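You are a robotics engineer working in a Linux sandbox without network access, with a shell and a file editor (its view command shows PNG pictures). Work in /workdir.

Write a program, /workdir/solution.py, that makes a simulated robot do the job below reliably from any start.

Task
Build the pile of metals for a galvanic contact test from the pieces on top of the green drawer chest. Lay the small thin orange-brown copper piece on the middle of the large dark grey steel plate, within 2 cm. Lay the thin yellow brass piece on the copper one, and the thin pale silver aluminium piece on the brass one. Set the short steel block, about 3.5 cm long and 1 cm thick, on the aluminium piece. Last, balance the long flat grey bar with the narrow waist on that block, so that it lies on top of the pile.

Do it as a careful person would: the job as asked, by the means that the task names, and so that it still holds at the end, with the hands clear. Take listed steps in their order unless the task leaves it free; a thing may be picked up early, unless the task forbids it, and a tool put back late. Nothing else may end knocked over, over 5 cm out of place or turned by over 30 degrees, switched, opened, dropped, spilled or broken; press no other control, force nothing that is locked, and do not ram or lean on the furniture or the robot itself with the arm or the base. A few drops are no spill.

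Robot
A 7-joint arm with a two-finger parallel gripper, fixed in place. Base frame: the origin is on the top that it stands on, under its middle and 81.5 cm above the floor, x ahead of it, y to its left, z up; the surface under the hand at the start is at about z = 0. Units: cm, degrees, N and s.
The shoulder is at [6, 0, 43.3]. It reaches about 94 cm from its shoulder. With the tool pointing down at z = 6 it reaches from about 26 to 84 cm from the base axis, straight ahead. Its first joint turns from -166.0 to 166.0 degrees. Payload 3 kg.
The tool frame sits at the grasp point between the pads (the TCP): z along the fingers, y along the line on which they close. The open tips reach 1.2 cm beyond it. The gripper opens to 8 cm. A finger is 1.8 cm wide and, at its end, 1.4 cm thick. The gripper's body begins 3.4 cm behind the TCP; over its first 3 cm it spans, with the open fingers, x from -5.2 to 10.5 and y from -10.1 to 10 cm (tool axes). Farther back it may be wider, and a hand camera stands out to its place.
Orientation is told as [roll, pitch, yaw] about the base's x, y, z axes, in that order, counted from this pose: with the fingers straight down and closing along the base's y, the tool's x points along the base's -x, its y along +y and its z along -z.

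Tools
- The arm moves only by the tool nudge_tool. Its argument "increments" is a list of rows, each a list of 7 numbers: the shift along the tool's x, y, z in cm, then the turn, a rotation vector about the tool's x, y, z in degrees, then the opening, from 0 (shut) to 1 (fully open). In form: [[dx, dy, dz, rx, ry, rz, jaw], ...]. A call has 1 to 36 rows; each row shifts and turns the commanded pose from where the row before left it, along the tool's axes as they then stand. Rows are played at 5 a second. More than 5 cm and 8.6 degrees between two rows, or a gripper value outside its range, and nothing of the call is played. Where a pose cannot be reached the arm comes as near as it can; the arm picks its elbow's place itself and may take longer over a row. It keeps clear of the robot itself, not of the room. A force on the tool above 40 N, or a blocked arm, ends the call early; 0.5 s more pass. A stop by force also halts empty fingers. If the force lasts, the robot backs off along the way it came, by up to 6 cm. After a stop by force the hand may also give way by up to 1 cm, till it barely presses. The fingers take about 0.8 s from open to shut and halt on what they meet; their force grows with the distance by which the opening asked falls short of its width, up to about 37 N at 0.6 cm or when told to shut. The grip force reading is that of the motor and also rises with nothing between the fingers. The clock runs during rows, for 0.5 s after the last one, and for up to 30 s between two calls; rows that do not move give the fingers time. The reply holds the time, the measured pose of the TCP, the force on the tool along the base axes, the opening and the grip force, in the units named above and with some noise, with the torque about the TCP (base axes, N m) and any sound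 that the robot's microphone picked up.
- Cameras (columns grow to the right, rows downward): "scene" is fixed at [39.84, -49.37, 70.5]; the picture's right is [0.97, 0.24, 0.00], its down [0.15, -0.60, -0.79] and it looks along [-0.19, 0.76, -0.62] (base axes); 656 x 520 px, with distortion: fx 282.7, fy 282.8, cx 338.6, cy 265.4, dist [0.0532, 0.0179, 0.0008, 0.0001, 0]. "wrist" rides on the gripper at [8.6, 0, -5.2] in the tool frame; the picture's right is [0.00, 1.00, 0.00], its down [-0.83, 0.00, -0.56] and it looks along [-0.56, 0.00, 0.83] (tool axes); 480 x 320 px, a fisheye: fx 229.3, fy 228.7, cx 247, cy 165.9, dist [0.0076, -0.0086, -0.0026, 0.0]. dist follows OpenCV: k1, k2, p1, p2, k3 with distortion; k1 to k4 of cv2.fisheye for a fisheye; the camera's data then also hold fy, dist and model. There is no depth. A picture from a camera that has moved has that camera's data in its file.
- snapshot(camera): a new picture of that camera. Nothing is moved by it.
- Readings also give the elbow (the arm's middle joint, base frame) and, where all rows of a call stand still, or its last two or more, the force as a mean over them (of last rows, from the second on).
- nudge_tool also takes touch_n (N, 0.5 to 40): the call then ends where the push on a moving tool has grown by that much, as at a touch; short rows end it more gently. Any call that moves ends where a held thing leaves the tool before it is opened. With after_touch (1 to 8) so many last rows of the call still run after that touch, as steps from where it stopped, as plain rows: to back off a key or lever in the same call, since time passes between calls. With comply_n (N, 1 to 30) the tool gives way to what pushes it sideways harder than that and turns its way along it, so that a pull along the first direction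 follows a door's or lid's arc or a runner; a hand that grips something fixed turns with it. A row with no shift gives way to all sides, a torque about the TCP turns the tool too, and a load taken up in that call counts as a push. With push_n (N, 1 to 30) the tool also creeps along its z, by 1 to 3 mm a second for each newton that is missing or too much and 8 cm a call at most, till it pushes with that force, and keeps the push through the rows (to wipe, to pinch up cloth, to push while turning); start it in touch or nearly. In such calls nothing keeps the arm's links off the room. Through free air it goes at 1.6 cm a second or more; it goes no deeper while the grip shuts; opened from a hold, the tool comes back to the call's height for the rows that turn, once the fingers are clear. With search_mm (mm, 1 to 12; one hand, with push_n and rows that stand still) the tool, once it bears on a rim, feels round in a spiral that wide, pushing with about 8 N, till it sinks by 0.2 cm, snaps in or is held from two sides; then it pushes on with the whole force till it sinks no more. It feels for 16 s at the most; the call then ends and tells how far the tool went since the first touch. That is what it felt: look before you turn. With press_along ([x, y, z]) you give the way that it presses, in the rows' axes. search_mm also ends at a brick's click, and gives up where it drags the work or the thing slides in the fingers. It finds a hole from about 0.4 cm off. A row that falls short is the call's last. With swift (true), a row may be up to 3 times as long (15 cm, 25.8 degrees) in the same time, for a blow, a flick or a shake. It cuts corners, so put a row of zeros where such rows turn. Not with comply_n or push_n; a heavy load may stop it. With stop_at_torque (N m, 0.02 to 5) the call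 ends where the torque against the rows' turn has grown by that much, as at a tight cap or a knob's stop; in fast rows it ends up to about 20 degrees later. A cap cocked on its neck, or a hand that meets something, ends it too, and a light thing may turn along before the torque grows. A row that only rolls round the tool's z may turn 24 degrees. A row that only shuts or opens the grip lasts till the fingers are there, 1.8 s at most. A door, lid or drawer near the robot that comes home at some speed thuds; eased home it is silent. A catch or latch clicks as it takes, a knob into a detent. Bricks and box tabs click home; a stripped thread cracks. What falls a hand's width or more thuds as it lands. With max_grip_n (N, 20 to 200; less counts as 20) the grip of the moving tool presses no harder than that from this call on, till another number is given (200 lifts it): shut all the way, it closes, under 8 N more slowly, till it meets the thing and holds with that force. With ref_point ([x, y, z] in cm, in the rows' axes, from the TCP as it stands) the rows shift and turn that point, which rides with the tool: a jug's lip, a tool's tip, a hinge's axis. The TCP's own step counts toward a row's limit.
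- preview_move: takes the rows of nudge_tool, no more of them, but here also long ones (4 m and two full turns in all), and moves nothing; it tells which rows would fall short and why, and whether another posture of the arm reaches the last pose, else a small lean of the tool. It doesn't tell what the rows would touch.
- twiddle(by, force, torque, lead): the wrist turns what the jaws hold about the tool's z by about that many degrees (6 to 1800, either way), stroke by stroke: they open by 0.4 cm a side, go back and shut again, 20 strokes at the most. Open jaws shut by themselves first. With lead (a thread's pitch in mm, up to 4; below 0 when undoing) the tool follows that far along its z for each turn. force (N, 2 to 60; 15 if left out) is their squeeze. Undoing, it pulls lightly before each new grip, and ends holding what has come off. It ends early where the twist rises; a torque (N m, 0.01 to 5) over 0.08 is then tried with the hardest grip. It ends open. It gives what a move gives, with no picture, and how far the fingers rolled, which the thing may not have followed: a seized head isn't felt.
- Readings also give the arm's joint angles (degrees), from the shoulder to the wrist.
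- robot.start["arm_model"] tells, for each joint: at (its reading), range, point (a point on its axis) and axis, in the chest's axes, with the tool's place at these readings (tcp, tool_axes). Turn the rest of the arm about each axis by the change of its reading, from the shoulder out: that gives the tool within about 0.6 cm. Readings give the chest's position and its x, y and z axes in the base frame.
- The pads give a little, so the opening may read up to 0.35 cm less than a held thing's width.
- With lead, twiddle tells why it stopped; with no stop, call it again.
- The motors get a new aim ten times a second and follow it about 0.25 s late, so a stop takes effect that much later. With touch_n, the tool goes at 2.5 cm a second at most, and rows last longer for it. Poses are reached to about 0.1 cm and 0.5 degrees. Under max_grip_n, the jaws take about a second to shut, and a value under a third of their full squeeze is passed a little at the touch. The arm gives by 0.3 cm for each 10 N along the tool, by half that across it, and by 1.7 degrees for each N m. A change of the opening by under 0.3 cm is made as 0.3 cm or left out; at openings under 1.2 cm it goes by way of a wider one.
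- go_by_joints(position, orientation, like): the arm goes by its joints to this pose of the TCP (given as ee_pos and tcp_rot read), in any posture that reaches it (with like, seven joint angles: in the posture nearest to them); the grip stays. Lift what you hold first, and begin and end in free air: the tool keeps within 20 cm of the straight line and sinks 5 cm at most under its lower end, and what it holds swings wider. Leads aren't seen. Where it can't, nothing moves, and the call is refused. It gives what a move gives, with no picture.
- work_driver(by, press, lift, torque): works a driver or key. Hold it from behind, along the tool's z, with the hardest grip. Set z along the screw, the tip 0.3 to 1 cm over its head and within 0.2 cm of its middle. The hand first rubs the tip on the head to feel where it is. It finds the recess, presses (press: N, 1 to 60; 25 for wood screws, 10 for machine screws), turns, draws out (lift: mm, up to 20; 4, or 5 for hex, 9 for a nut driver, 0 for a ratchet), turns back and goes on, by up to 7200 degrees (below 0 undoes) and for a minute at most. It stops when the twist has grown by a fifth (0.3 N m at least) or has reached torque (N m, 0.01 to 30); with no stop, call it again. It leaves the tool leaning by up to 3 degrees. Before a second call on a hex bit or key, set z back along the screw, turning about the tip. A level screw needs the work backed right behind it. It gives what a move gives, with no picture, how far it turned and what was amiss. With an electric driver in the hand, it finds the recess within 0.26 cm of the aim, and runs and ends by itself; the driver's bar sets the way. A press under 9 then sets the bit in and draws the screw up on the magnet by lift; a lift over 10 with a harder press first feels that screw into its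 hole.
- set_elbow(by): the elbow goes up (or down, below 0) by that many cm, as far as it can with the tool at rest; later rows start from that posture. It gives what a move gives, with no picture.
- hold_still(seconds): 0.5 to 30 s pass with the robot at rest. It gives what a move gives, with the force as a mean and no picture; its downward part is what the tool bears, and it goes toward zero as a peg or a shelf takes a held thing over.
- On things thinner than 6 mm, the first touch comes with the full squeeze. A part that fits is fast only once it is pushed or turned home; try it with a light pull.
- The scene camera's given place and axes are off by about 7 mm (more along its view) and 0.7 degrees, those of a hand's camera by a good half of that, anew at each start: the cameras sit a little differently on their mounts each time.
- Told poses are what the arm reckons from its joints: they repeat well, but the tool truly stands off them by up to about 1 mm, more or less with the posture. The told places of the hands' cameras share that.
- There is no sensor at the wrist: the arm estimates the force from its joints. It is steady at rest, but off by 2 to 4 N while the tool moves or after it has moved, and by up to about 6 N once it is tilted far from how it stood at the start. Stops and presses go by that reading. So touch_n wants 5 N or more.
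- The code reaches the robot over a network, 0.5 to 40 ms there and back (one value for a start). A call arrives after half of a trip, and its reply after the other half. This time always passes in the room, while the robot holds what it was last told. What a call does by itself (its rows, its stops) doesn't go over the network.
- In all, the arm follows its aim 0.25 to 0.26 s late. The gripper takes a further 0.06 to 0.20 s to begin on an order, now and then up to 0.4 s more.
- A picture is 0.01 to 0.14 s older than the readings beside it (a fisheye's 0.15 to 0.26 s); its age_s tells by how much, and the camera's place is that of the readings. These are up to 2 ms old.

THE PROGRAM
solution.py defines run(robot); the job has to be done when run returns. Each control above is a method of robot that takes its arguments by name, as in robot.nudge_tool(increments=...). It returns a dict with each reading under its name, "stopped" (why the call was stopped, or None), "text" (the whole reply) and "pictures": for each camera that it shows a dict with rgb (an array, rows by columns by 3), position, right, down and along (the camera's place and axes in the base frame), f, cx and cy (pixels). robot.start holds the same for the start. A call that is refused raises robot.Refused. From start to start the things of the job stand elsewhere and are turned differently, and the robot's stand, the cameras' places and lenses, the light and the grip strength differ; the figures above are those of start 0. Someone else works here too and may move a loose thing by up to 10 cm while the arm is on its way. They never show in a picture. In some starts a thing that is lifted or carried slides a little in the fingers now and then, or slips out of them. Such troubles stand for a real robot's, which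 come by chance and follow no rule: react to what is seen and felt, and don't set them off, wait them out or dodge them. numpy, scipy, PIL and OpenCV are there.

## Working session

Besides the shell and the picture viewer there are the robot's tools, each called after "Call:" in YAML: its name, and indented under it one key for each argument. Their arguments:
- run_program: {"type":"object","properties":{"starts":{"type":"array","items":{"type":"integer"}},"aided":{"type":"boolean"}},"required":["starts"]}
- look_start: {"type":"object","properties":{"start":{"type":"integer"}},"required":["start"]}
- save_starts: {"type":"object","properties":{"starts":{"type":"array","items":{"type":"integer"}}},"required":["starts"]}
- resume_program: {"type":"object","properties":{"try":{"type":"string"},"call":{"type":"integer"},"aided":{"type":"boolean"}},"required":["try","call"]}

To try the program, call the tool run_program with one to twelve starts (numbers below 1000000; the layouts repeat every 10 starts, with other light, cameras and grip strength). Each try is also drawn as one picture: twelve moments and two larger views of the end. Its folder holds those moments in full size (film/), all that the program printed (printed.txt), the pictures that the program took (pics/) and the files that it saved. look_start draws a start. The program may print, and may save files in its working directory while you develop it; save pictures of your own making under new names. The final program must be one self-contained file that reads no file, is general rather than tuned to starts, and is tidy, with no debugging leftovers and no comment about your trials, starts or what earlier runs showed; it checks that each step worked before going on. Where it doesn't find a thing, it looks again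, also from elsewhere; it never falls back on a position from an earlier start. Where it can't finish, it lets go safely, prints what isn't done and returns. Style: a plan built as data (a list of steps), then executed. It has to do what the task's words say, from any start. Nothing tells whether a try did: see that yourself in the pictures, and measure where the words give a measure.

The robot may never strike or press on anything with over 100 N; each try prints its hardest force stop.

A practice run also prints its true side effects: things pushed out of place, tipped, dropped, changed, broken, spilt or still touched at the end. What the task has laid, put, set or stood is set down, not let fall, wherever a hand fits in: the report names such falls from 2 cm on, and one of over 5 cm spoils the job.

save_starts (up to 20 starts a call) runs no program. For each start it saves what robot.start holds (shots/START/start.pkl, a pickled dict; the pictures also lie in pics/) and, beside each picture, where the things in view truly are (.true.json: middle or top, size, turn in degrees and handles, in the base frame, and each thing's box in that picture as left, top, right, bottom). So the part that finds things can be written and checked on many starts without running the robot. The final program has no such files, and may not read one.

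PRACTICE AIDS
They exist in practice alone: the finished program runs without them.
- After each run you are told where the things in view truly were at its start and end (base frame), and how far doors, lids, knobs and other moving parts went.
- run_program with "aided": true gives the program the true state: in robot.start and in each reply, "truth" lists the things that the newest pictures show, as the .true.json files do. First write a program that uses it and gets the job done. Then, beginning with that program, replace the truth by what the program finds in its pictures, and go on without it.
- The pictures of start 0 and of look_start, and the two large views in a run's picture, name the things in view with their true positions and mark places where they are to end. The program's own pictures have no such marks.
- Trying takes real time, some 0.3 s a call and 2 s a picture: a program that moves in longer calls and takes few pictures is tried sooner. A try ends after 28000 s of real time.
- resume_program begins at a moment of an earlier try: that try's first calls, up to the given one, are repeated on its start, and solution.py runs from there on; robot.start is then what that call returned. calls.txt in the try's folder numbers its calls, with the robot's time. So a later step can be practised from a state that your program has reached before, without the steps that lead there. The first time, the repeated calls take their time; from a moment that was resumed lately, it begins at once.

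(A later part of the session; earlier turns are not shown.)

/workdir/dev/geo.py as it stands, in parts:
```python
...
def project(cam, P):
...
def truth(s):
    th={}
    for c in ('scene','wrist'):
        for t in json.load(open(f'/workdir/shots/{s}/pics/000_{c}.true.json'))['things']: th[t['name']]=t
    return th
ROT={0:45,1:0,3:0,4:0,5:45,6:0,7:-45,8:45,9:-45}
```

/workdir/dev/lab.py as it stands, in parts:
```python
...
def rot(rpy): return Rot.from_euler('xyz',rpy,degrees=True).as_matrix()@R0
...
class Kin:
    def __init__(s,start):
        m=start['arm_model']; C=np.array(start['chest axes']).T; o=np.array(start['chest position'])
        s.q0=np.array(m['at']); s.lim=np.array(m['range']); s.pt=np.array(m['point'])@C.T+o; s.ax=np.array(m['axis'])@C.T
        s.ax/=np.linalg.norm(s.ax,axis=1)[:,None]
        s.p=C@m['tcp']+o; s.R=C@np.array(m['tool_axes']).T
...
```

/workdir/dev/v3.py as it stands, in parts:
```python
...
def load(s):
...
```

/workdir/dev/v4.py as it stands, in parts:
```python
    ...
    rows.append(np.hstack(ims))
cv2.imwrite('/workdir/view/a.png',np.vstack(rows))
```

```bash
cd /workdir; D=$(ls -d runs/* | tail -1); sed 's/np.float64//g' $D/log.txt | cut -c1-330; cd dev; cat > v5.py <<EOF
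from geo import *
from lab import rot
import glob
ims=[]
for n,plane in ((1,'xz'),(3,'xz'),(5,'yz'),(6,'yz')):
    d=pickle.load(open(f'/workdir/$D/snap{n:03d}.pkl','rb')); p=np.array(d['last']['ee_pos']); R=rot(d['last']['tcp_rot'])
    res=.04; A,Z=np.meshgrid(np.arange(-14,14,res),np.arange(-20,4,res))
    T=np.stack([A,0*A,Z] if plane=='xz' else [0*A,A,Z],-1)
    uv,_=project(d['cam'],T@R.T+p); im=cv2.remap(d['cam']['rgb'],*uv.astype('f').transpose(2,0,1),cv2.INTER_CUBIC)[:,:,::-1].copy()
    im=np.clip((im/255.)**0.7*255,0,255).astype('uint8')
    for x in range(-14,14):
        if x%2==0: cv2.putText(im,str(x),((x+14)*25,595),0,0.4,(0,255,255),1)
        for z in range(-20,4): cv2.circle(im,((x+14)*25,(z+20)*25),2 if x%5==0 and z%5==0 else 1,(0,0,255),-1)
    for z in range(-20,4,2): cv2.putText(im,str(z),(0,(z+20)*25),0,0.4,(0,255,255),1)
    ims.append(im); print(R.T@(d['cam']['position']-p))
cv2.imwrite('/workdir/view/a.png',np.vstack([np.hstack(ims[:2]),np.hstack(ims[2:])]))
EOF
python3 v5.py
```

```text
joints [45, -10, 35] [-14. -19.   0. 152.  -0.  47. -14.] -> [44.99, -10.02, 35.0] [0.0, -0.2, -0.1] F [0.2, 0.9, -0.9] w 7.99 0.1 [-14, -19, -1, 152, 0, 47, -14] None t 1.6
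go [ 41.11 -31.61  37.36] -> [41.14, -31.56, 37.42] [-30.0, 0.1, 6.8] F [0.5, 2.9, -0.3] w 7.99 0.1 [-36, -15, -4, 150, -46, 30, -10] None t 3.3
rel -> [41.14, -31.52, 37.4] [-30.0, 0.1, 6.8] F [0.6, 2.84, -0.46] w 7.99 0.0 [-36, -15, -4, 150, -46, 30, -9] None t 4.6
go [ 41.11 -31.61  37.36] -> [41.11, -31.72, 37.31] [-30.4, 0.3, 6.8] F [0.7, 0.8, 0.2] w 0.0 15.9 [-36, -15, -4, 150, -47, 30, -9] None t 5.9
rel -> [41.11, -31.71, 37.31] [-30.4, 0.3, 6.8] F [0.66, 0.75, 0.19] w 0.0 16.0 [-36, -15, -4, 150, -47, 30, -9] None t 7.2
go [ 38.13 -31.96  37.36] -> [38.11, -31.88, 37.43] [-0.2, 30.4, 96.6] F [1.0, -0.3, -0.3] w 7.96 0.1 [-27, -19, -16, 153, -52, 31, -98] None t 10.2
rel -> [38.11, -31.9, 37.42] [-0.4, 30.4, 96.3] F [0.9, -0.44, -0.39] w 7.96 0.2 [-27, -19, -16, 153, -52, 31, -97] None t 11.5
go [ 38.13 -31.96  37.36] -> [38.13, -31.96, 37.33] [-30.6, 0.2, 6.9] F [-0.2, 0.3, -0.8] w 7.96 0.2 [-38, -19, -6, 154, -48, 29, -10] None t 14.4
go [ 38.13 -31.96  37.36] -> [38.12, -32.0, 37.32] [0.1, -29.9, -83.6] F [0.1, 0.3, 0.4] w 7.96 0.1 [-51, -19, 8, 155, -40, 26, 74] None t 17.5
rel -> [38.12, -32.01, 37.34] [0.0, -30.0, -83.4] F [0.05, 0.28, 0.54] w 7.96 0.0 [-51, -19, 8, 155, -40, 26, 74] None t 18.8
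joints [45, 0, 25] [  0.  -6.  -0. 158.  -0.  28.   0.] -> [44.95, 0.03, 25.02] [-0.3, -0.2, 0.2] F [0.4, -0.7, 0.2] w 7.96 0.1 [-3, -6, 3, 158, 0, 28, 0] None t 21.3
joints [42, 0, 9.3] [  0.  24.  -0. 158.   0.  -2.  -0.] -> [42.01, -0.06, 9.26] [0.2, -0.1, 0.1] F [0.3, 1.0, 0.8] w 7.96 0.1 [-1, 24, 0, 158, 1, -2, -1] None t 22.8
[[15, 0, 2]] would fall short: row 1 (row 1: joint 4, 6 at its end (1 is at the shoulder); short by 12.5 cm and 0.0 degrees; no clear posture reaches the last pose from here)
[[40, 0, 2], [15, 0, 2]] would fall short: row 2 (row 2: the arm would meet the robot's body; short by 10.8 cm and 0.0 degrees; no clear posture reaches the last pose from here)
[[40, 0, 2], [15, 0, 2]] would fall short: row 2 (row 2: the arm would meet the robot's body; short by 5.6 cm and 0.0 degrees; no clear posture reaches the last pose from here)
[[40, 0, 2], [15, 0, 2]] would fall short: row 2 (row 2: the arm would meet the robot's body; short by 10.8 cm and 0.0 degrees; no clear posture reaches the last pose from here)
[[40, 0, 2], [15, 0, 2]] would fall short: row 2 (row 2: the arm would meet the robot's body; short by 8.0 cm and 0.0 degrees; no clear posture reaches the last pose from here)
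[[40, 0, 2], [10, 0, 2]] would fall short: row 2 (row 2: the arm would meet the robot's body; short by 7.8 cm and 0.0 degrees; no clear posture reaches the last pose from here)
[[40, 0, 2], [10, 0, 2]] would fall short: row 2 (row 2: the arm would meet the robot's body; short by 8.9 cm and 0.0 degrees; no clear posture reaches the last pose from here)
[[40, 0, 2], [10, 0, 2]] would fall short: row 2 (row 2: the arm would meet the robot's body; short by 6.9 cm and 0.0 degrees; no clear posture reaches the last pose from here)
[[40, 0, 2], [15, 0, 2]] would fall short: row 2 (row 2: the arm would meet the robot's body; short by 3.8 cm and 0.0 degrees; no clear posture reaches the last pose from here; it does with the tool turned by [0.0, 30.0, 0.0] degrees about the base axes)
[[30, 30, 1.3], [10, 35, 1.3], [10, 15, 1.3]] would fall short: row 3 (row 3: the arm would meet the robot's body; short by 3.9 cm and 0.0 degrees; no clear posture reaches the last pose from here)
[[30, 30, 2], [10, 35, 2], [10, 15, 2]] would fall short: row 3 (row 3: the arm would meet the robot's body; short by 4.5 cm and 0.0 degrees; no clear posture reaches the last pose from here)
[[30, 30, 1.3], [10, 35, 1.3], [10, 15, 1.3]] would fall short: row 3 (row 3: the arm would meet the robot's body; short by 3.6 cm and 0.0 degrees; no clear posture reaches the last pose from here)
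[[30, 30, 2], [10, 35, 2], [10, 15, 2]] would fall short: row 3 (row 3: the arm would meet the robot's body; short by 3.9 cm and 0.0 degrees; no clear posture reaches the last pose from here)
[[30, 30, 1.3], [10, 35, 1.3], [10, 15, 1.3]] would fall short: row 3 (row 3: the arm would meet the robot's body; short by 3.3 cm and 0.0 degrees; no clear posture reaches the last pose from here)
[[30, 30, 2], [10, 35, 2], [10, 15, 2]] would fall short: row 3 (row 3: the arm would meet the robot's body; short by 3.1 cm and 0.0 degrees; no clear posture reaches the last pose from here)
[[35, 20, 25], [10, 18, 25], [10, 18, 5]] would fall short: row 3 (row 3: the arm would meet the robot's body; short by 7.0 cm and 0.0 degrees; no clear posture reaches the last pose from here)
[[35, 20, 25], [10, 18, 25], [10, 18, 5]] would fall short: row 3 (row 3: the arm would meet the robot's body; short by 6.9 cm and 0.0 degrees; no clear posture reaches the last pose from here)
[  3.0942999  -23.80148527  -6.04356739]
[  3.10227829 -23.72359831  -6.03938347]
[23.81918873 -0.18364217 -5.87318683]
[-23.72240941   0.05333771  -6.1647098 ]
```

View /workdir/view/a.png

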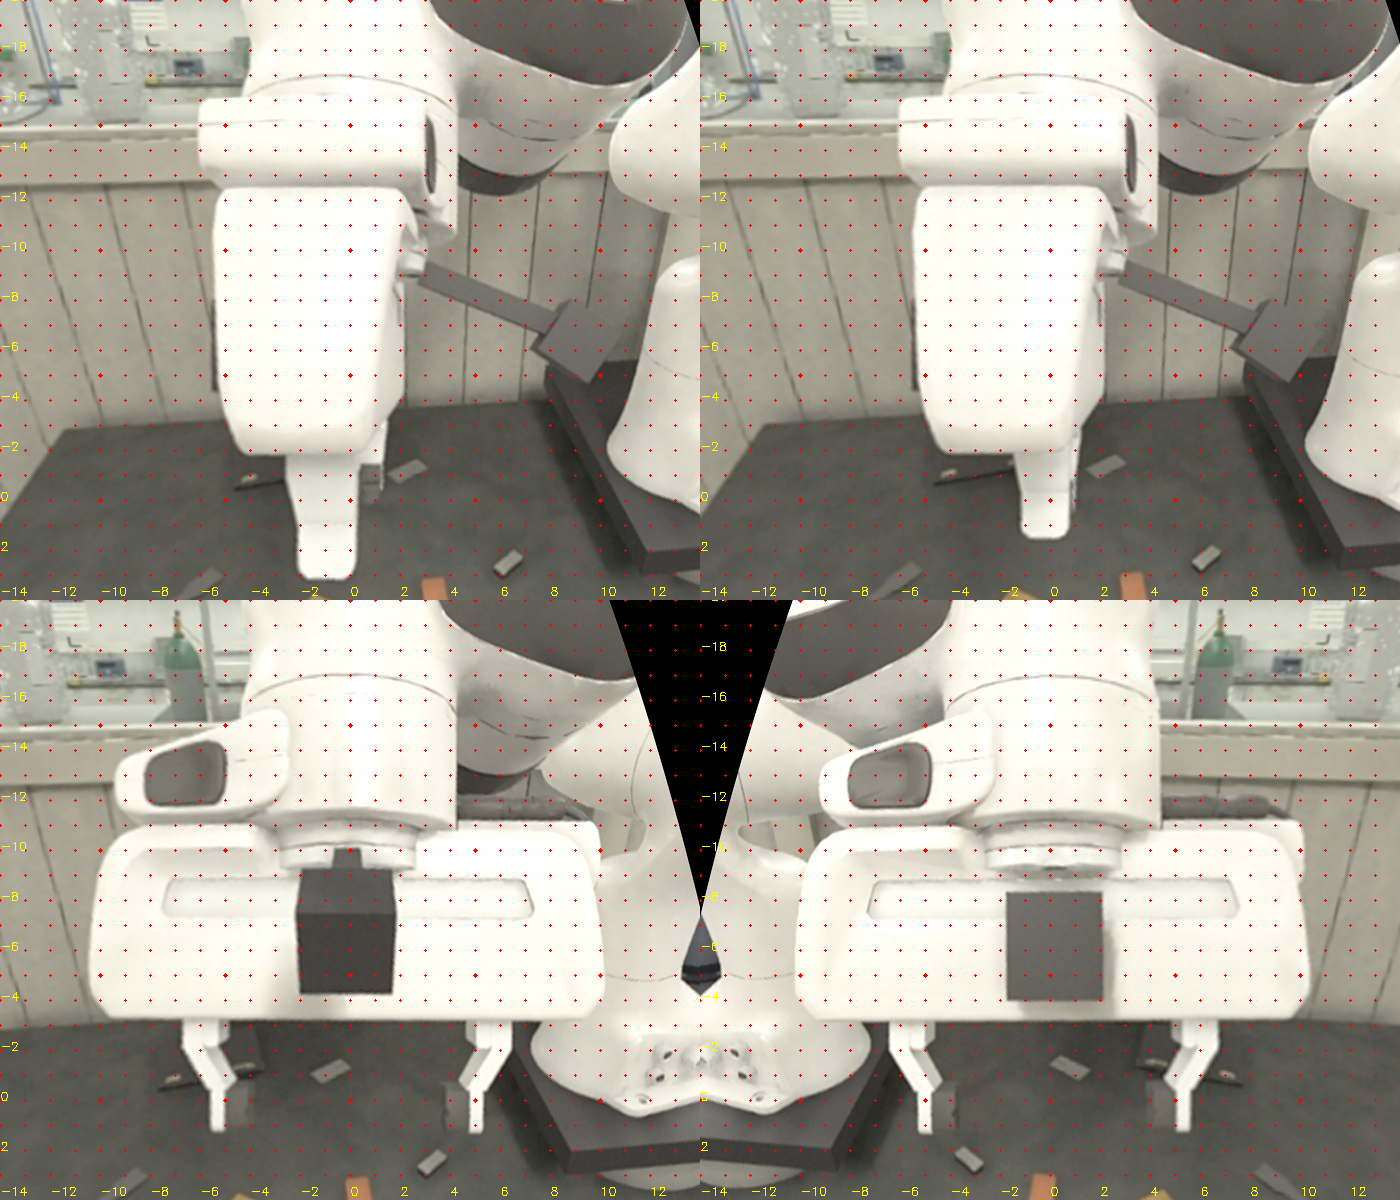

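```bash
cd /workdir/dev
cat > p1_model.py <<'EOF'
"""Build the pile of metals for a galvanic contact test.

The program surveys the top of the drawer chest with the wrist camera, finds the pieces by
their outlines and then works through PLAN.  Each step is checked by touch, by the width of
the grip and by a picture, and is done again where the check fails.

Lengths are in cm and angles in degrees, in the robot's base frame unless said otherwise.
A pose of the hand is (x, y, z, yaw, tilt): yaw turns it about the vertical, and tilt leans
it about the line on which the fingers close, raising the wrist camera when above zero.
"""
import itertools
from dataclasses import dataclass, replace

import cv2
import numpy as np
from scipy.optimize import least_squares
from scipy.spatial.transform import Rotation


# ---------------------------------------------------------------- the things and the plan

@dataclass(frozen=True)
class Kind:
    """A flat thing; width is that at its middle, and ends = (length, width) of wider ends."""
    name: str
    length: float
    width: float
    thick: float
    colour: str = "grey"
    ends: tuple = ()

    def sides(self):
        """The straight stretches of the outline, anticlockwise, each as (from, to) in x + iy."""
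        a, b = self.length / 2, self.width / 2
        if not self.ends:
            half = [(a - b * 1j, a + b * 1j), (a + b * 1j, -a + b * 1j)]
        else:
            c, d = a - self.ends[0], self.ends[1] / 2
            waist = c - 3 * (d - b)
            half = [(c - d * 1j, a - d * 1j), (a - d * 1j, a + d * 1j), (a + d * 1j, c + d * 1j),
                    (waist + b * 1j, -waist + b * 1j)]
        return half + [(-p, -q) for p, q in half]


@dataclass(frozen=True)
class Thing:
    """Where a thing lies: its middle, its turn and the height of its underside."""
    kind: Kind
    x: float
    y: float
    yaw: float
    z: float = 0.0

    @property
    def xy(self):
        return np.array([self.x, self.y])

    @property
    def top(self):
        return self.z + self.kind.thick

    def box(self):
        """(middle, half sizes, yaw) of the box that holds the thing."""
        kind = self.kind
        width = kind.ends[1] if kind.ends else kind.width
        return ((self.x, self.y, self.z + kind.thick / 2),
                (kind.length / 2, width / 2, kind.thick / 2), self.yaw)


@dataclass(frozen=True)
class Step:
    """Put piece on the middle of onto, no farther from that middle than within."""
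    piece: Kind
    onto: Kind
    within: float


PLATE = Kind("steel plate", 14.0, 10.0, 0.8)
COPPER = Kind("copper piece", 5.0, 2.5, 0.3, colour="orange")
BRASS = Kind("brass piece", 5.0, 2.5, 0.3, colour="yellow")
ALUMINIUM = Kind("aluminium piece", 5.0, 2.5, 0.3)
BLOCK = Kind("steel block", 3.5, 1.4, 1.0)
BAR = Kind("flat bar", 15.0, 1.25, 0.4, ends=(2.8, 2.2))
TAPE = Kind("tape measure", 7.2, 3.4, 6.7, colour="blue")

PLAN = [
    Step(COPPER, onto=PLATE, within=1.2),
    Step(BRASS, onto=COPPER, within=0.8),
    Step(ALUMINIUM, onto=BRASS, within=0.8),
    Step(BLOCK, onto=ALUMINIUM, within=0.8),
    Step(BAR, onto=BLOCK, within=1.0),
]


class Setback(Exception):
    """Something did not go as planned; the step may be tried again."""


# ---------------------------------------------------------------- geometry

DOWN = np.diag([-1.0, 1.0, -1.0])               # the tool's axes with the fingers straight down
SHOULDER = np.array([6.0, 0.0, 43.3])
UPPER_ARM, FOREARM, FOREARM_BEND = 32.7, 39.3, 12.1
WRIST_BACK, WRIST_ASIDE = 20.7, 8.8             # from the TCP to the wrist's middle
STAND = ((-2.7, 4.35, 8.3), (17.3, 17.05, 1.7), 0.0)     # the slab that carries the arm
ROBOT_FOOT = ((1.5, 0.0, 17.0), (11.5, 9.0, 7.0), 0.0)
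PEDESTAL_RADIUS = 11.5
COLUMN_RADIUS = 8.0
TIP_AHEAD, TIP_HALF_WIDTH = 1.25, 0.9           # the fingertips, from the TCP
FULL_OPENING = 8.0


def turn(angle):
    """The unit complex number for an angle."""
    return np.exp(1j * np.radians(angle))


def heading(angle):
    return np.array([np.cos(np.radians(angle)), np.sin(np.radians(angle))])


def wrap(angle, period=360.0):
    return (angle + period / 2) % period - period / 2


def spots(flat, z):
    """Points in space from places given as x + iy and heights."""
    return np.stack(np.broadcast_arrays(flat.real, flat.imag, z), axis=-1)


def tool_axes(poses):
    return Rotation.from_euler("ZY", np.asarray(poses)[..., 3:5], degrees=True).as_matrix() @ DOWN


def tip_drop(tilt):
    """How far the lowest corner of the fingertips lies under the TCP."""
    return TIP_AHEAD * np.cos(np.radians(tilt)) + TIP_HALF_WIDTH * abs(np.sin(np.radians(tilt)))


def box_distance(points, box, rounding=0.0):
    """Signed distance of points from an upright box."""
    middle, half, yaw = box
    flat = (points[..., 0] - middle[0] + 1j * (points[..., 1] - middle[1])) * turn(-yaw)
    outside = [abs(along) - size + rounding
               for along, size in zip((flat.real, flat.imag, points[..., 2] - middle[2]), half)]
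    deepest = np.maximum(np.maximum(outside[0], outside[1]), outside[2])
    return np.sqrt(sum(np.maximum(o, 0) ** 2 for o in outside)) + np.minimum(deepest, 0) - rounding


def box_balls(low, high, radius):
    """Balls (x, y, z, radius) that line a box from inside."""
    axes = [np.linspace(a + radius, b - radius, 1 + int(np.ceil((b - a) / (2 * radius) - 1.001)))
            for a, b in zip(low, high)]
    return np.array([(*p, radius) for p in itertools.product(*axes)
                     if any(c in (axis[0], axis[-1]) for c, axis in zip(p, axes))])


def thing_balls(box, radius):
    middle, half, yaw = box
    balls = box_balls(-np.array(half), half, radius)
    flat = (balls[:, 0] + 1j * balls[:, 1]) * turn(yaw)
    return np.c_[spots(flat, balls[:, 2]) + middle, balls[:, 3]]


FINGER = np.vstack([box_balls((-0.9, 0.0, -0.8), (0.9, 1.45, TIP_AHEAD), 0.35),
                    box_balls((-1.05, 0.6, -3.4), (1.05, 2.65, -0.8), 0.55)])
HAND = np.vstack([
    box_balls((-2.1, -10.2, -6.0), (2.1, 10.2, -3.4), 0.8),
    box_balls((-2.9, -10.3, -11.0), (2.9, 10.3, -6.0), 1.3),
    box_balls((-5.2, -1.5, -7.9), (-2.5, 1.5, -4.4), 0.6),
    [(x, 0, -9.1 + 0.42 * (x - 3), 0.6) for x in (3, 4, 5, 6, 7)],
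    [(9.1, y, -6.3, 1.7) for y in (-0.5, 0.5)],
    [(x, -6.8, -13.0, 2.4) for x in (-1, 1)],
    [(0, 0, -13.5, 4.4), (0, 0, -17.5, 4.6), (0, 0, -21.5, 5.0), (0, 0, -25.5, 5.0)]])


def finger_balls(opening):
    """The balls of both fingers, in the tool's frame."""
    left = FINGER + (0, opening / 2, 0, 0)
    return np.vstack([left, left * (1, -1, 1, 1)])


def placed(balls, poses):
    """Middles of balls given in the tool's frame, for each pose: poses x balls x 3."""
    poses = np.atleast_2d(poses)
    return poses[:, None, :3] + balls[:, :3] @ tool_axes(poses).transpose(0, 2, 1)


def arm_shape(poses):
    """The arm for each pose, lying in one plane with the tool's axis.

    Returns the middles of balls along it, their radii, and how much room the joints have left,
    scaled to compare with cm.
    """
    along = tool_axes(poses)[:, :, 2]
    hub = poses[:, :3] - WRIST_BACK * along
    out = hub - SHOULDER
    out -= along * (out * along).sum(1, keepdims=True)
    out /= np.linalg.norm(out, axis=1, keepdims=True)
    wrist = hub - WRIST_ASIDE * out
    ahead, below = (((wrist - SHOULDER) * axis).sum(1) for axis in (out, along))
    reach = np.hypot(ahead, below)
    cosine = (reach ** 2 + FOREARM ** 2 - UPPER_ARM ** 2) / (2 * reach * FOREARM)
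    slope = np.arctan2(ahead, below) - np.arccos(np.clip(cosine, -1, 1))
    forearm = np.sin(slope)[:, None] * out + np.cos(slope)[:, None] * along
    side = np.cross(along, out)
    middles = np.stack([wrist, wrist + 8 * side, wrist - 12 * forearm + 6 * side,
                        wrist - 25 * forearm, wrist - FOREARM * forearm], axis=1)
    twist = poses[:, 3] - np.degrees(np.arctan2(hub[:, 1], hub[:, 0] - SHOULDER[0]))
    room = np.min([3 * (reach - 20.0), 71.5 - reach, (np.degrees(slope) - FOREARM_BEND + 34) / 2,
                   (twist + 110) / 5, (200 - twist) / 5], axis=0)
    return middles, np.array([5.5, 5.5, 6.0, 7.5, 11.0]), room


@dataclass(frozen=True)
class Top:
    """The top of the chest, in axes turned by yaw: it ends at far and spans right to left.

    wall is 1 or -1 where a wall stands behind its left or its right edge.
    """
    yaw: float
    far: float
    right: float
    left: float
    wall: int

    def local(self, points):
        return (points[..., 0] + 1j * points[..., 1]) * turn(-self.yaw)

    def inside(self, points):
        """How far points lie inside the top's edges."""
        flat = self.local(points)
        return np.min([self.far - flat.real, self.left - flat.imag, flat.imag - self.right], axis=0)

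    def before_wall(self, points):
        """How far points lie before the edge that has the wall behind it."""
        across = self.local(points).imag
        return self.left - across if self.wall > 0 else across - self.right
EOF
cat > p2_vision.py <<'EOF'


# ---------------------------------------------------------------- seeing

class View:
    """A picture with its camera.  Balls given as blocked mark what hides the top in it."""

    def __init__(self, camera, blocked, mount=None):
        self.camera, self.blocked = camera, blocked
        self.log = np.log(camera["rgb"].astype(np.float32) + 10)
        self.remount(mount)

    def placing(self, mount):
        """The camera's place and axes, corrected by mount: a shift and a turn in its own axes."""
        axes = np.array([self.camera[name] for name in ("right", "down", "along")]).T
        return (self.camera["position"] + axes @ mount[:3],
                axes @ Rotation.from_rotvec(mount[3:], degrees=True).as_matrix())

    def remount(self, mount):
        """Adopt a correction of the camera's mount; None while it is not known."""
        self.position, self.axes = self.placing(np.zeros(6) if mount is None else mount)
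        height, width = self.log.shape[:2]
        free = np.zeros((height, width), np.uint8)
        if self.camera["model"] == "fisheye":
            cv2.circle(free, (width // 2, height // 2), int(0.485 * width), 1, -1)
        else:
            free[:] = 1
        slack = 0.7 if mount is None else 0.15
        ranges = np.linalg.norm(self.blocked[:, :3] - self.position, axis=1)
        for ball, distance, pixel in zip(self.blocked, ranges, self.project(self.blocked[:, :3])):
            if distance > 4 and pixel[0] > -999:
                radius = 1.25 * self.camera["f"] * (ball[3] + slack) / distance
                cv2.circle(free, tuple(pixel.astype(int).tolist()), int(radius), 0, -1)
        self.free = free

    def project(self, points, mount=None):
        """The pixels of points; far outside the picture for points beside or behind the lens."""
        camera, k = self.camera, self.camera["dist"]
        position, axes = (self.position, self.axes) if mount is None else self.placing(mount)
        x, y, z = np.moveaxis((points - position) @ axes, -1, 0)
        aside = np.hypot(x, y) + 1e-9
        angle = np.arctan2(aside, z)
        if camera["model"] == "fisheye":
            scale = angle * np.polyval([*k[3::-1], 1], angle ** 2) / aside
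            u, v = x * scale, y * scale
        else:
            x, y = x / np.maximum(z, 0.1), y / np.maximum(z, 0.1)
            square = x * x + y * y
            scale = np.polyval([k[4], k[1], k[0], 1], square)
            u = x * scale + 2 * k[2] * x * y + k[3] * (square + 2 * x * x)
            v = y * scale + 2 * k[3] * x * y + k[2] * (square + 2 * y * y)
        pixels = np.stack([camera["f"] * u + camera["cx"], camera["fy"] * v + camera["cy"]], -1)
        pixels[angle > 1.2] = -9999
        return pixels

    def sample(self, points, image=None):
        """The picture's values at a grid of points, and which of these points it shows."""
        pixels = self.project(points).astype(np.float32)
        values = cv2.remap(self.log if image is None else image, pixels, None, cv2.INTER_LINEAR,
                           borderMode=cv2.BORDER_REPLICATE)
        return values, cv2.remap(self.free, pixels, None, cv2.INTER_NEAREST) > 0

    def edges(self, grid, z):
        """The edges seen on a level grid, and where it is seen.

        Each edge is a complex number: its size tells how clear the edge is, from 0 to 1, and
        its angle is twice that of the edge's normal, so that dark on light equals light on dark.
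        """
        cell = abs(grid[0, 1] - grid[0, 0])
        values, seen = self.sample(spots(grid, z))
        if seen.mean() < 0.02:
            return np.zeros(grid.shape, np.complex64), np.zeros(grid.shape, bool)
        pixel = np.linalg.norm(spots(grid[seen][::17], z) - self.position, axis=1).mean()
        blur = max(1.0, 1.1 * pixel / self.camera["f"] / cell)
        values = cv2.GaussianBlur(values, (0, 0), blur)
        slope = cv2.Sobel(values, -1, 1, 0) + 1j * cv2.Sobel(values, -1, 0, 1)
        slope *= (grid[0, 1] - grid[0, 0]) / cell
        power = (abs(slope) ** 2).mean(-1).astype(np.float32)
        near = np.ones((2 * round(1.5 * blur) + 1,) * 2, np.uint8)
        clear = (slope ** 2).mean(-1) / (cv2.dilate(power, near) + 8 * np.median(power[seen]))
        seen = cv2.erode(seen.astype(np.uint8), near) > 0
        return (clear * seen).astype(np.complex64), seen

    def tint(self, thing):
        """The thing's colour against what lies around it: log red, green, blue; or None."""
        steps = np.linspace(-1, 1, 9)
        square = steps[None] + 1j * steps[:, None]
        middle = thing.x + 1j * thing.y
        face = 0.4 * (square.real * thing.kind.length + 1j * square.imag * thing.kind.width)
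        own, own_seen = self.sample(spots(middle + face * turn(thing.yaw), thing.top))
        around, around_seen = self.sample(spots(middle + 6 * square, 0.0))
        if own_seen.mean() < 0.3 or around_seen.mean() < 0.2:
            return None
        return np.median(own[own_seen], axis=0) - np.median(around[around_seen], axis=0)


def level_grid(middle, half_length, half_width, cell, yaw=0.0):
    """A grid of places, as x + iy, round a middle."""
    along, across = (np.arange(-round(half / cell), round(half / cell) + 1) * cell
                     for half in (half_length, half_width))
    return middle + (along[None] + 1j * across[:, None]) * turn(yaw)


def top_grid(top, cell):
    middle = (top.far + 5) / 2 + 1j * (top.left + top.right) / 2
    return level_grid(middle * turn(top.yaw), (top.far - 5) / 2 + 4,
                      (top.left - top.right) / 2 + 4, cell, top.yaw)


def outline(kind, spacing):
    """Points along a kind's outline, their outward normals, and the side that each is on."""
    points, normals, sides = [], [], []
    for side, (start, end) in enumerate(kind.sides()):
        count = int(np.clip(abs(end - start) / spacing, 4, 24))
        points.append(start + (end - start) * (np.arange(count) + 1) / (count + 1))
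        normals += [(end - start) / abs(end - start) / 1j] * count
        sides += [side] * count
    return np.concatenate(points), np.array(normals), np.array(sides)


def colour_of(thing, views):
    """Whether the thing looks orange, yellow or grey; None where no view shows it."""
    tints = [tint for tint in (view.tint(thing) for view in views) if tint is not None]
    if not tints:
        return None
    red, green, blue = np.array(tints).T
    if np.median(red - blue) < 0.3:
        return "grey"
    return "orange" if np.median((red - green) / np.maximum(red - blue, 0.1)) > 0.34 else "yellow"


class Outline:
    """Measures how well a kind's outline matches the edges that some views show near a guess."""
    CELL = 0.06

    def __init__(self, guess, views, reach):
        self.guess = guess
        self.points, self.normals, sides = outline(guess.kind, 0.2)
        self.by_side = np.eye(sides.max() + 1, dtype=np.float32)[sides]
        half_length, half_width, _ = guess.box()[1]
        self.grid = level_grid(guess.x + 1j * guess.y, half_length + reach + 1,
                               half_width + reach + 1 + 0.25 * half_length, self.CELL, guess.yaw)
        self.layers = []
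        outward = self.normals * turn(guess.yaw)
        for view in views:
            lens = complex(*view.position[:2] - guess.xy)
            foot = ((lens - self.points * turn(guess.yaw)) / outward).real
            foot_shows = foot * guess.kind.thick / (view.position[2] - guess.z) > 0.3
            for z, weights in ((guess.top, np.ones(len(sides))), (guess.z, 0.5 * foot_shows)):
                if weights.any():
                    clear, seen = view.edges(self.grid, z)
                    self.layers.append((np.dstack([clear.real, clear.imag, seen]), weights))

    def scores(self, shifts, turns):
        """The match, from 0 to 1, for shifts (x + iy along the guess's axes) and turns."""
        spin = turn(turns)[:, None]
        cells = (shifts[:, None] + self.points * spin) / self.CELL
        rows, columns = self.grid.shape
        cells = np.dstack([cells.real + columns // 2, cells.imag + rows // 2]).astype(np.float32)
        doubled = (self.normals * spin * turn(self.guess.yaw)) ** 2
        match, weight = 0.0, 0.0
        for layer, weights in self.layers:
            real, imaginary, seen = np.moveaxis(cv2.remap(layer, cells, None, cv2.INTER_LINEAR), 2, 0)
            match = match + ((real * doubled.real + imaginary * doubled.imag) * weights) @ self.by_side
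            weight = weight + (seen * weights) @ self.by_side
        counts = self.by_side.sum(0)
        shown = np.minimum(weight / counts, 1)
        sides = np.maximum(match / (weight + 1e-3), 0) + 0.02
        return ((np.sqrt(sides) * shown).sum(1) / np.maximum(shown.sum(1), 0.7 * len(counts))) ** 2


def fit(guess, views, reach=0.6, twist=6.0):
    """The best match within reach and twist of a guess: (thing, score)."""
    matcher = Outline(guess, views, reach)
    shift, angle = 0j, 0.0
    cell, angle_cell = 0.14, min(4.0, 24 / guess.kind.length)
    for _ in range(3):
        shifts, turns = np.meshgrid(level_grid(shift, reach, reach, cell).ravel(),
                                    angle + level_grid(0, twist, 0, angle_cell).real)
        shifts, turns = shifts.ravel(), turns.ravel()
        scores = np.concatenate([matcher.scores(shifts[i:i + 4000], turns[i:i + 4000])
                                 for i in range(0, len(shifts), 4000)])
        shift, angle = shifts[scores.argmax()], turns[scores.argmax()]
        reach, twist, cell, angle_cell = cell, angle_cell, cell / 3, angle_cell / 3
    shift *= turn(guess.yaw)
    return (replace(guess, x=guess.x + shift.real, y=guess.y + shift.imag, yaw=guess.yaw + angle),
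            float(scores.max()))


def proposals(kind, views, grid, z, allowed, count, blur=0.1):
    """The places on a grid where a kind's outline fits best, lying at height z."""
    cell = abs(grid[0, 1] - grid[0, 0])
    grid_yaw = np.degrees(np.angle(grid[0, 1] - grid[0, 0]))
    maps = [view.edges(grid, z + kind.thick) for view in views]
    clear = sum(edges for edges, _ in maps) / (sum(seen for _, seen in maps) + 0.5)
    clear = cv2.GaussianBlur(np.dstack([clear.real, clear.imag]).astype(np.float32), (0, 0),
                             blur / cell)
    points, normals, sides = outline(kind, 0.3)
    pad = int(np.ceil(abs(points).max() / cell)) + 1
    real, imaginary = (np.pad(clear[..., part], pad) for part in (0, 1))
    rows, columns = grid.shape
    best, best_yaw = np.zeros(grid.shape, np.float32), np.zeros(grid.shape)
    for yaw in np.arange(0, 180, min(7.5, 45 / kind.length)):
        cells = points * turn(yaw) / cell + pad * (1 + 1j)
        score = 0
        for side in range(sides.max() + 1):
            doubled = (normals[sides == side][0] * turn(yaw + grid_yaw)) ** 2
            facing = real * float(doubled.real) + imaginary * float(doubled.imag)
            stretch = [facing[round(c.imag):, round(c.real):][:rows, :columns]
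                       for c in cells[sides == side]]
            score = score + np.sqrt(np.maximum(sum(stretch) / len(stretch), 0))
        best_yaw[score > best] = yaw + grid_yaw
        best = np.maximum(best, score)
    best *= allowed
    found = []
    while len(found) < count and best.max() > 0:
        at = np.unravel_index(best.argmax(), best.shape)
        found.append(Thing(kind, grid[at].real, grid[at].imag, best_yaw[at], z))
        best[abs(grid - grid[at]) < 1.5] = 0
    return found


def find_top(views, towards):
    """The dark, plain, level rectangle that reaches out from the robot, roughly towards an angle."""
    grid = level_grid(0j, 110, 110, 0.5)
    votes = np.zeros(grid.shape + (2,), np.float32)
    for view in views:
        smooth = cv2.GaussianBlur(view.log, (0, 0), 1.2)
        grey = smooth.mean(-1)
        grain = cv2.blur(abs(grey - cv2.GaussianBlur(grey, (0, 0), 3)), (7, 7))
        looks = np.dstack([grey, grain, smooth[..., 1] - smooth[..., 0]])
        values, seen = view.sample(spots(grid, 0.0), looks)
        grey, grain, green = np.moveaxis(values, -1, 0)
        near = seen & (abs(grid) < 70) & ((grid * turn(-towards)).real > 10)
        plain = grain < max(0.022, 2.5 * np.percentile(grain[near], 10))
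        sample = near & plain & (grey <= np.percentile(grey[near & plain], 50))
        neutral = abs(green - np.median(green[sample])) < 0.09
        light = grey > np.median(grey[sample]) + 0.42
        votes[..., 0] += seen * np.where(plain & neutral & ~light, 1, -1)
        votes[..., 1] += seen * np.where(plain & neutral & light, 1, -1)
    votes = np.clip(votes, -1, 1)

    def best_at(yaw):
        strip = level_grid(55 * turn(yaw), 45, 60, 0.5, yaw) / 0.5 + 220 * (1 + 1j)
        top, wall = np.moveaxis(cv2.remap(votes, strip.real.astype(np.float32),
                                          strip.imag.astype(np.float32), cv2.INTER_LINEAR), 2, 0)
        sums = top.cumsum(1)
        left, right = sums[120:].cumsum(0), sums[119::-1].cumsum(0)
        far = (left.max(0) + right.max(0)).argmax()
        to_left, to_right = left[:, far].argmax() + 1, right[:, far].argmax() + 1
        beyond_left = wall[120 + to_left:, :far + 1][4:30].sum()
        beyond_right = wall[:120 - to_right, :far + 1][-30:-4].sum()
        return (left[:, far].max() + right[:, far].max(),
                Top(yaw, 10.25 + far / 2, -0.25 - to_right / 2, to_left / 2 - 0.25,
                    1 if beyond_left > beyond_right else -1))

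    yaw = max(np.arange(towards - 75, towards + 76, 2.5), key=lambda angle: best_at(angle)[0])
    return max((best_at(yaw + change) for change in np.arange(-2.5, 2.6, 0.25)),
               key=lambda result: result[0])[1]


def find_mount(views, top):
    """The correction of the wrist camera's mount that makes the views agree, or None.

    The small bright pieces serve as landmarks.
    """
    grid = top_grid(top, 0.2)
    marks = proposals(COPPER, views, grid, 0.0, top.inside(spots(grid, 0.0)) > 0, 4, blur=0.35)
    sightings = []
    for number, mark in enumerate(marks):
        for view in views:
            thing, score = fit(mark, [view], reach=1.4, twist=8)
            if score > 0.55:
                sightings.append((number, view, view.project(np.array([[*thing.xy, thing.top]]))[0]))
    if len(sightings) < 8:
        return None

    def misses(unknowns):
        mount, shifts = unknowns[:6], unknowns[6:].reshape(-1, 2)
        pixels = [view.project(np.array([[*(marks[n].xy + shifts[n]), marks[n].top]]), mount)[0] - seen
                  for n, view, seen in sightings]
        return np.concatenate([*pixels, 0.6 * mount, 0.01 * shifts.ravel()])

    return least_squares(misses, np.zeros(6 + 2 * len(marks)), loss="soft_l1", f_scale=0.4).x[:6]


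def find_tape(views, top):
    """The tape measure, by the blue disc on each of its upright faces; or None."""
    grid = top_grid(top, 0.5)
    blues = []
    for view in views:
        smooth = cv2.GaussianBlur(view.log, (0, 0), 1.0)
        blue = smooth[..., 2] - smooth[..., 0]
        blues.append(np.clip((blue - np.median(blue[view.free > 0]) - 0.2) / 0.2, 0, 1))
    votes = sum(cv2.blur(np.multiply(*view.sample(spots(grid, TAPE.thick / 2), blue)), (9, 9)) ** 0.5
                for view, blue in zip(views, blues))
    votes = np.nan_to_num(votes) * (top.inside(spots(grid, 0.0)) > 0)
    ring = turn(np.arange(0, 360, 22.5))
    disc = np.concatenate([2.3 * ring, 3.2 * ring[ring.imag < 0.8]])
    wanted = np.where(abs(disc) < 2.7, 1.0, -1.0)
    middle, yaw, score = grid.ravel()[votes.argmax()], 0.0, 0.0
    for reach, cell, twist, angle_cell in ((3.0, 0.5, 90, 10), (0.6, 0.15, 10, 2.5)):
        middles, yaws = (a.ravel() for a in np.meshgrid(
            level_grid(middle, reach, reach, cell), yaw + level_grid(0, twist, 0, angle_cell).real))
        scores = np.zeros(len(yaws))
        for view, blue in zip(views, blues):
            side = np.sign(((complex(*view.position[:2]) - middles) * turn(-yaws)).imag)
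            flat = middles[:, None] + (disc.real + 1.6j * side[:, None]) * turn(yaws)[:, None]
            scores += np.multiply(*view.sample(spots(flat, 3.3 + disc.imag), blue)) @ wanted / len(ring)
        middle, yaw, score = middles[scores.argmax()], yaws[scores.argmax()], scores.max()
    return Thing(TAPE, middle.real, middle.imag, yaw) if score > 0.6 else None
EOF
cat > off.py <<'EOF'
import pickle,glob,time,sys,os
exec(open('/workdir/dev/p1_model.py').read()+open('/workdir/dev/p2_vision.py').read())
import geo
def pose_of(r):
    R=Rotation.from_euler('xyz',r['tcp_rot'],degrees=True); yaw,tilt,_=R.as_euler('ZYX',degrees=True); return np.array([*r['ee_pos'],yaw,tilt])
def blocked(r):
    b=np.vstack([finger_balls(r['width']),HAND]); p=pose_of(r)
    return np.vstack([np.c_[placed(b,p)[0],b[:,3]],thing_balls(STAND,1.7),thing_balls(ROBOT_FOOT,4)])
def start_views(d):
    p=pose_of(d); m,r,_=arm_shape(p[None]); e=np.array(d['elbow'])
    arm=np.vstack([np.c_[np.linspace(m[0,0],e,6),np.full(6,8)],np.c_[np.linspace(e,SHOULDER,5),np.full(5,8)],np.c_[np.linspace(SHOULDER,SHOULDER-(0,0,24),5),np.full(5,8)]])
    return [View(d['pictures']['scene'],np.vstack([blocked(d),arm])),View(d['pictures']['wrist'],blocked(d))],np.degrees(np.arctan2(p[1],p[0]))
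NAMES={'copper coupon':COPPER,'brass coupon':BRASS,'aluminium coupon':ALUMINIUM,'mould base plate':PLATE,'gauge block':BLOCK,'tensile bar':BAR,'tape measure':TAPE}
def true_things(lst): return {NAMES[t['name']]:Thing(NAMES[t['name']],*t['centre'][:2],t['yaw'],t['foot_top_z'][0]) for t in lst if t['name'] in NAMES}
def err(a,b): return '(%.2f %.2f %.1f)'%(a.x-b.x,a.y-b.y,wrap(a.yaw-b.yaw,180))
EOF
cat > t1.py <<'EOF'
from off import *
for s in sorted(map(int,os.listdir('/workdir/shots'))):
    t=time.time(); v,tw=start_views(geo.start(s)); top=find_top(v,tw); print(s,geo.ROT[s%10],'%.1f %.1f %.1f %.1f %d'%(top.yaw,top.far,top.right,top.left,top.wall),'%.1fs'%(time.time()-t))
for s in (0,1,3,4,5,6,7,8,9):
    S=[pickle.load(open(f,'rb')) for f in sorted(glob.glob(f'/workdir/runs/004_start{s}/snap*.pkl'))[1:]]
    th=geo.truth(s); th.update(geo.truth(s+10)); T=true_things(th.values())
    v,tw=start_views(geo.start(s)); top=find_top(v,tw)
    views=[View(d['cam'],blocked(d['last'])) for d in S]
    t=time.time(); m=find_mount(views,top); t1=time.time()-t
    for w in views: w.remount(m)
    top=find_top(views,top.yaw)
    print(s,m.round(2),'%.1fs'%t1,'top %.1f %.1f %.1f %.1f %d'%(top.yaw,top.far,top.right,top.left,top.wall))
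    t=time.time(); tape=find_tape(views,top); print('   tape',tape and TAPE in T and err(tape,T[TAPE]),'%.1fs'%(time.time()-t))
    grid=top_grid(top,.15)
    for k in (PLATE,BAR,COPPER,BLOCK):
        t=time.time(); out=[]
        for g in proposals(k,views,grid,0.,top.inside(spots(grid,0.))>0,5 if k in(COPPER,BLOCK) else 2):
            f,sc=fit(g,views); n=min(T.values(),key=lambda t:np.linalg.norm(t.xy-f.xy))
            out.append('%.2f %s %s'%(sc,colour_of(f,views)[:2],n.kind.name[:7]+(err(f,n) if np.linalg.norm(n.xy-f.xy)<1 else '~%d'%np.linalg.norm(n.xy-f.xy))))
        print('  ',k.name[:7],' | '.join(out),'%.1fs'%(time.time()-t))
EOF
python3 t1.py
```

```text
0 45 45.2 79.8 -17.8 22.8 -1 0.2s
1 0 1.6 82.8 -19.2 21.8 -1 0.2s
3 0 -0.8 84.8 -12.2 30.2 1 0.1s
4 0 -1.0 81.2 -17.8 23.8 1 0.1s
5 45 45.0 84.8 -17.8 25.8 1 0.1s
6 0 -1.4 84.2 -16.2 26.8 1 0.1s
7 -45 -44.6 85.2 -19.2 23.8 1 0.1s
8 45 44.4 85.8 -16.2 27.2 1 0.1s
9 -45 -45.7 83.8 -16.8 26.2 1 0.1s
10 45 46.5 78.8 -18.2 19.2 -1 0.1s
11 0 -1.3 81.2 -18.2 26.2 -1 0.1s
13 0 0.4 83.2 -10.8 30.8 1 0.2s
14 0 -0.1 80.8 -18.8 18.8 -1 0.2s
15 45 44.2 85.2 -16.8 26.8 1 0.1s
16 0 -0.1 84.8 -17.8 24.8 -1 0.1s
17 -45 -45.2 82.8 -18.8 23.8 1 0.1s
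18 45 46.0 78.8 -17.8 24.8 -1 0.1s
19 -45 -45.0 83.8 -17.8 26.2 1 0.1s
0 [ 0.02  0.1   0.46  0.03  0.05 -0.07] 0.6s top 45.2 84.8 -18.2 25.8 1
   tape (0.09 -0.08 1.0) 0.1s
   steel p 0.49 gr steel p(0.11 0.01 0.4) | 0.26 gr steel p~2 1.0s
   flat ba 0.72 gr flat ba(0.03 -0.07 -0.2) | 0.20 gr alumini~16 0.9s
   copper  0.82 ye brass p(0.08 -0.04 0.1) | 0.82 or copper (0.03 -0.01 0.2) | 0.80 gr alumini(0.04 -0.07 -0.0) | 0.26 gr flat ba~5 | 0.19 gr steel b(-0.60 -0.16 1.6) 0.5s
   steel b 0.64 gr steel b(0.05 -0.00 -0.3) | 0.27 gr steel b~6 | 0.24 gr steel p~6 | 0.19 gr steel p~26 | 0.20 gr flat ba~5 0.5sTraceback (most recent call last):
  File "/workdir/dev/t1.py", line 12, in <module>
    print(s,m.round(2),'%.1fs'%t1,'top %.1f %.1f %.1f %.1f %d'%(top.yaw,top.far,top.right,top.left,top.wall))
            ^^^^^^^
AttributeError: 'NoneType' object has no attribute 'round'
```

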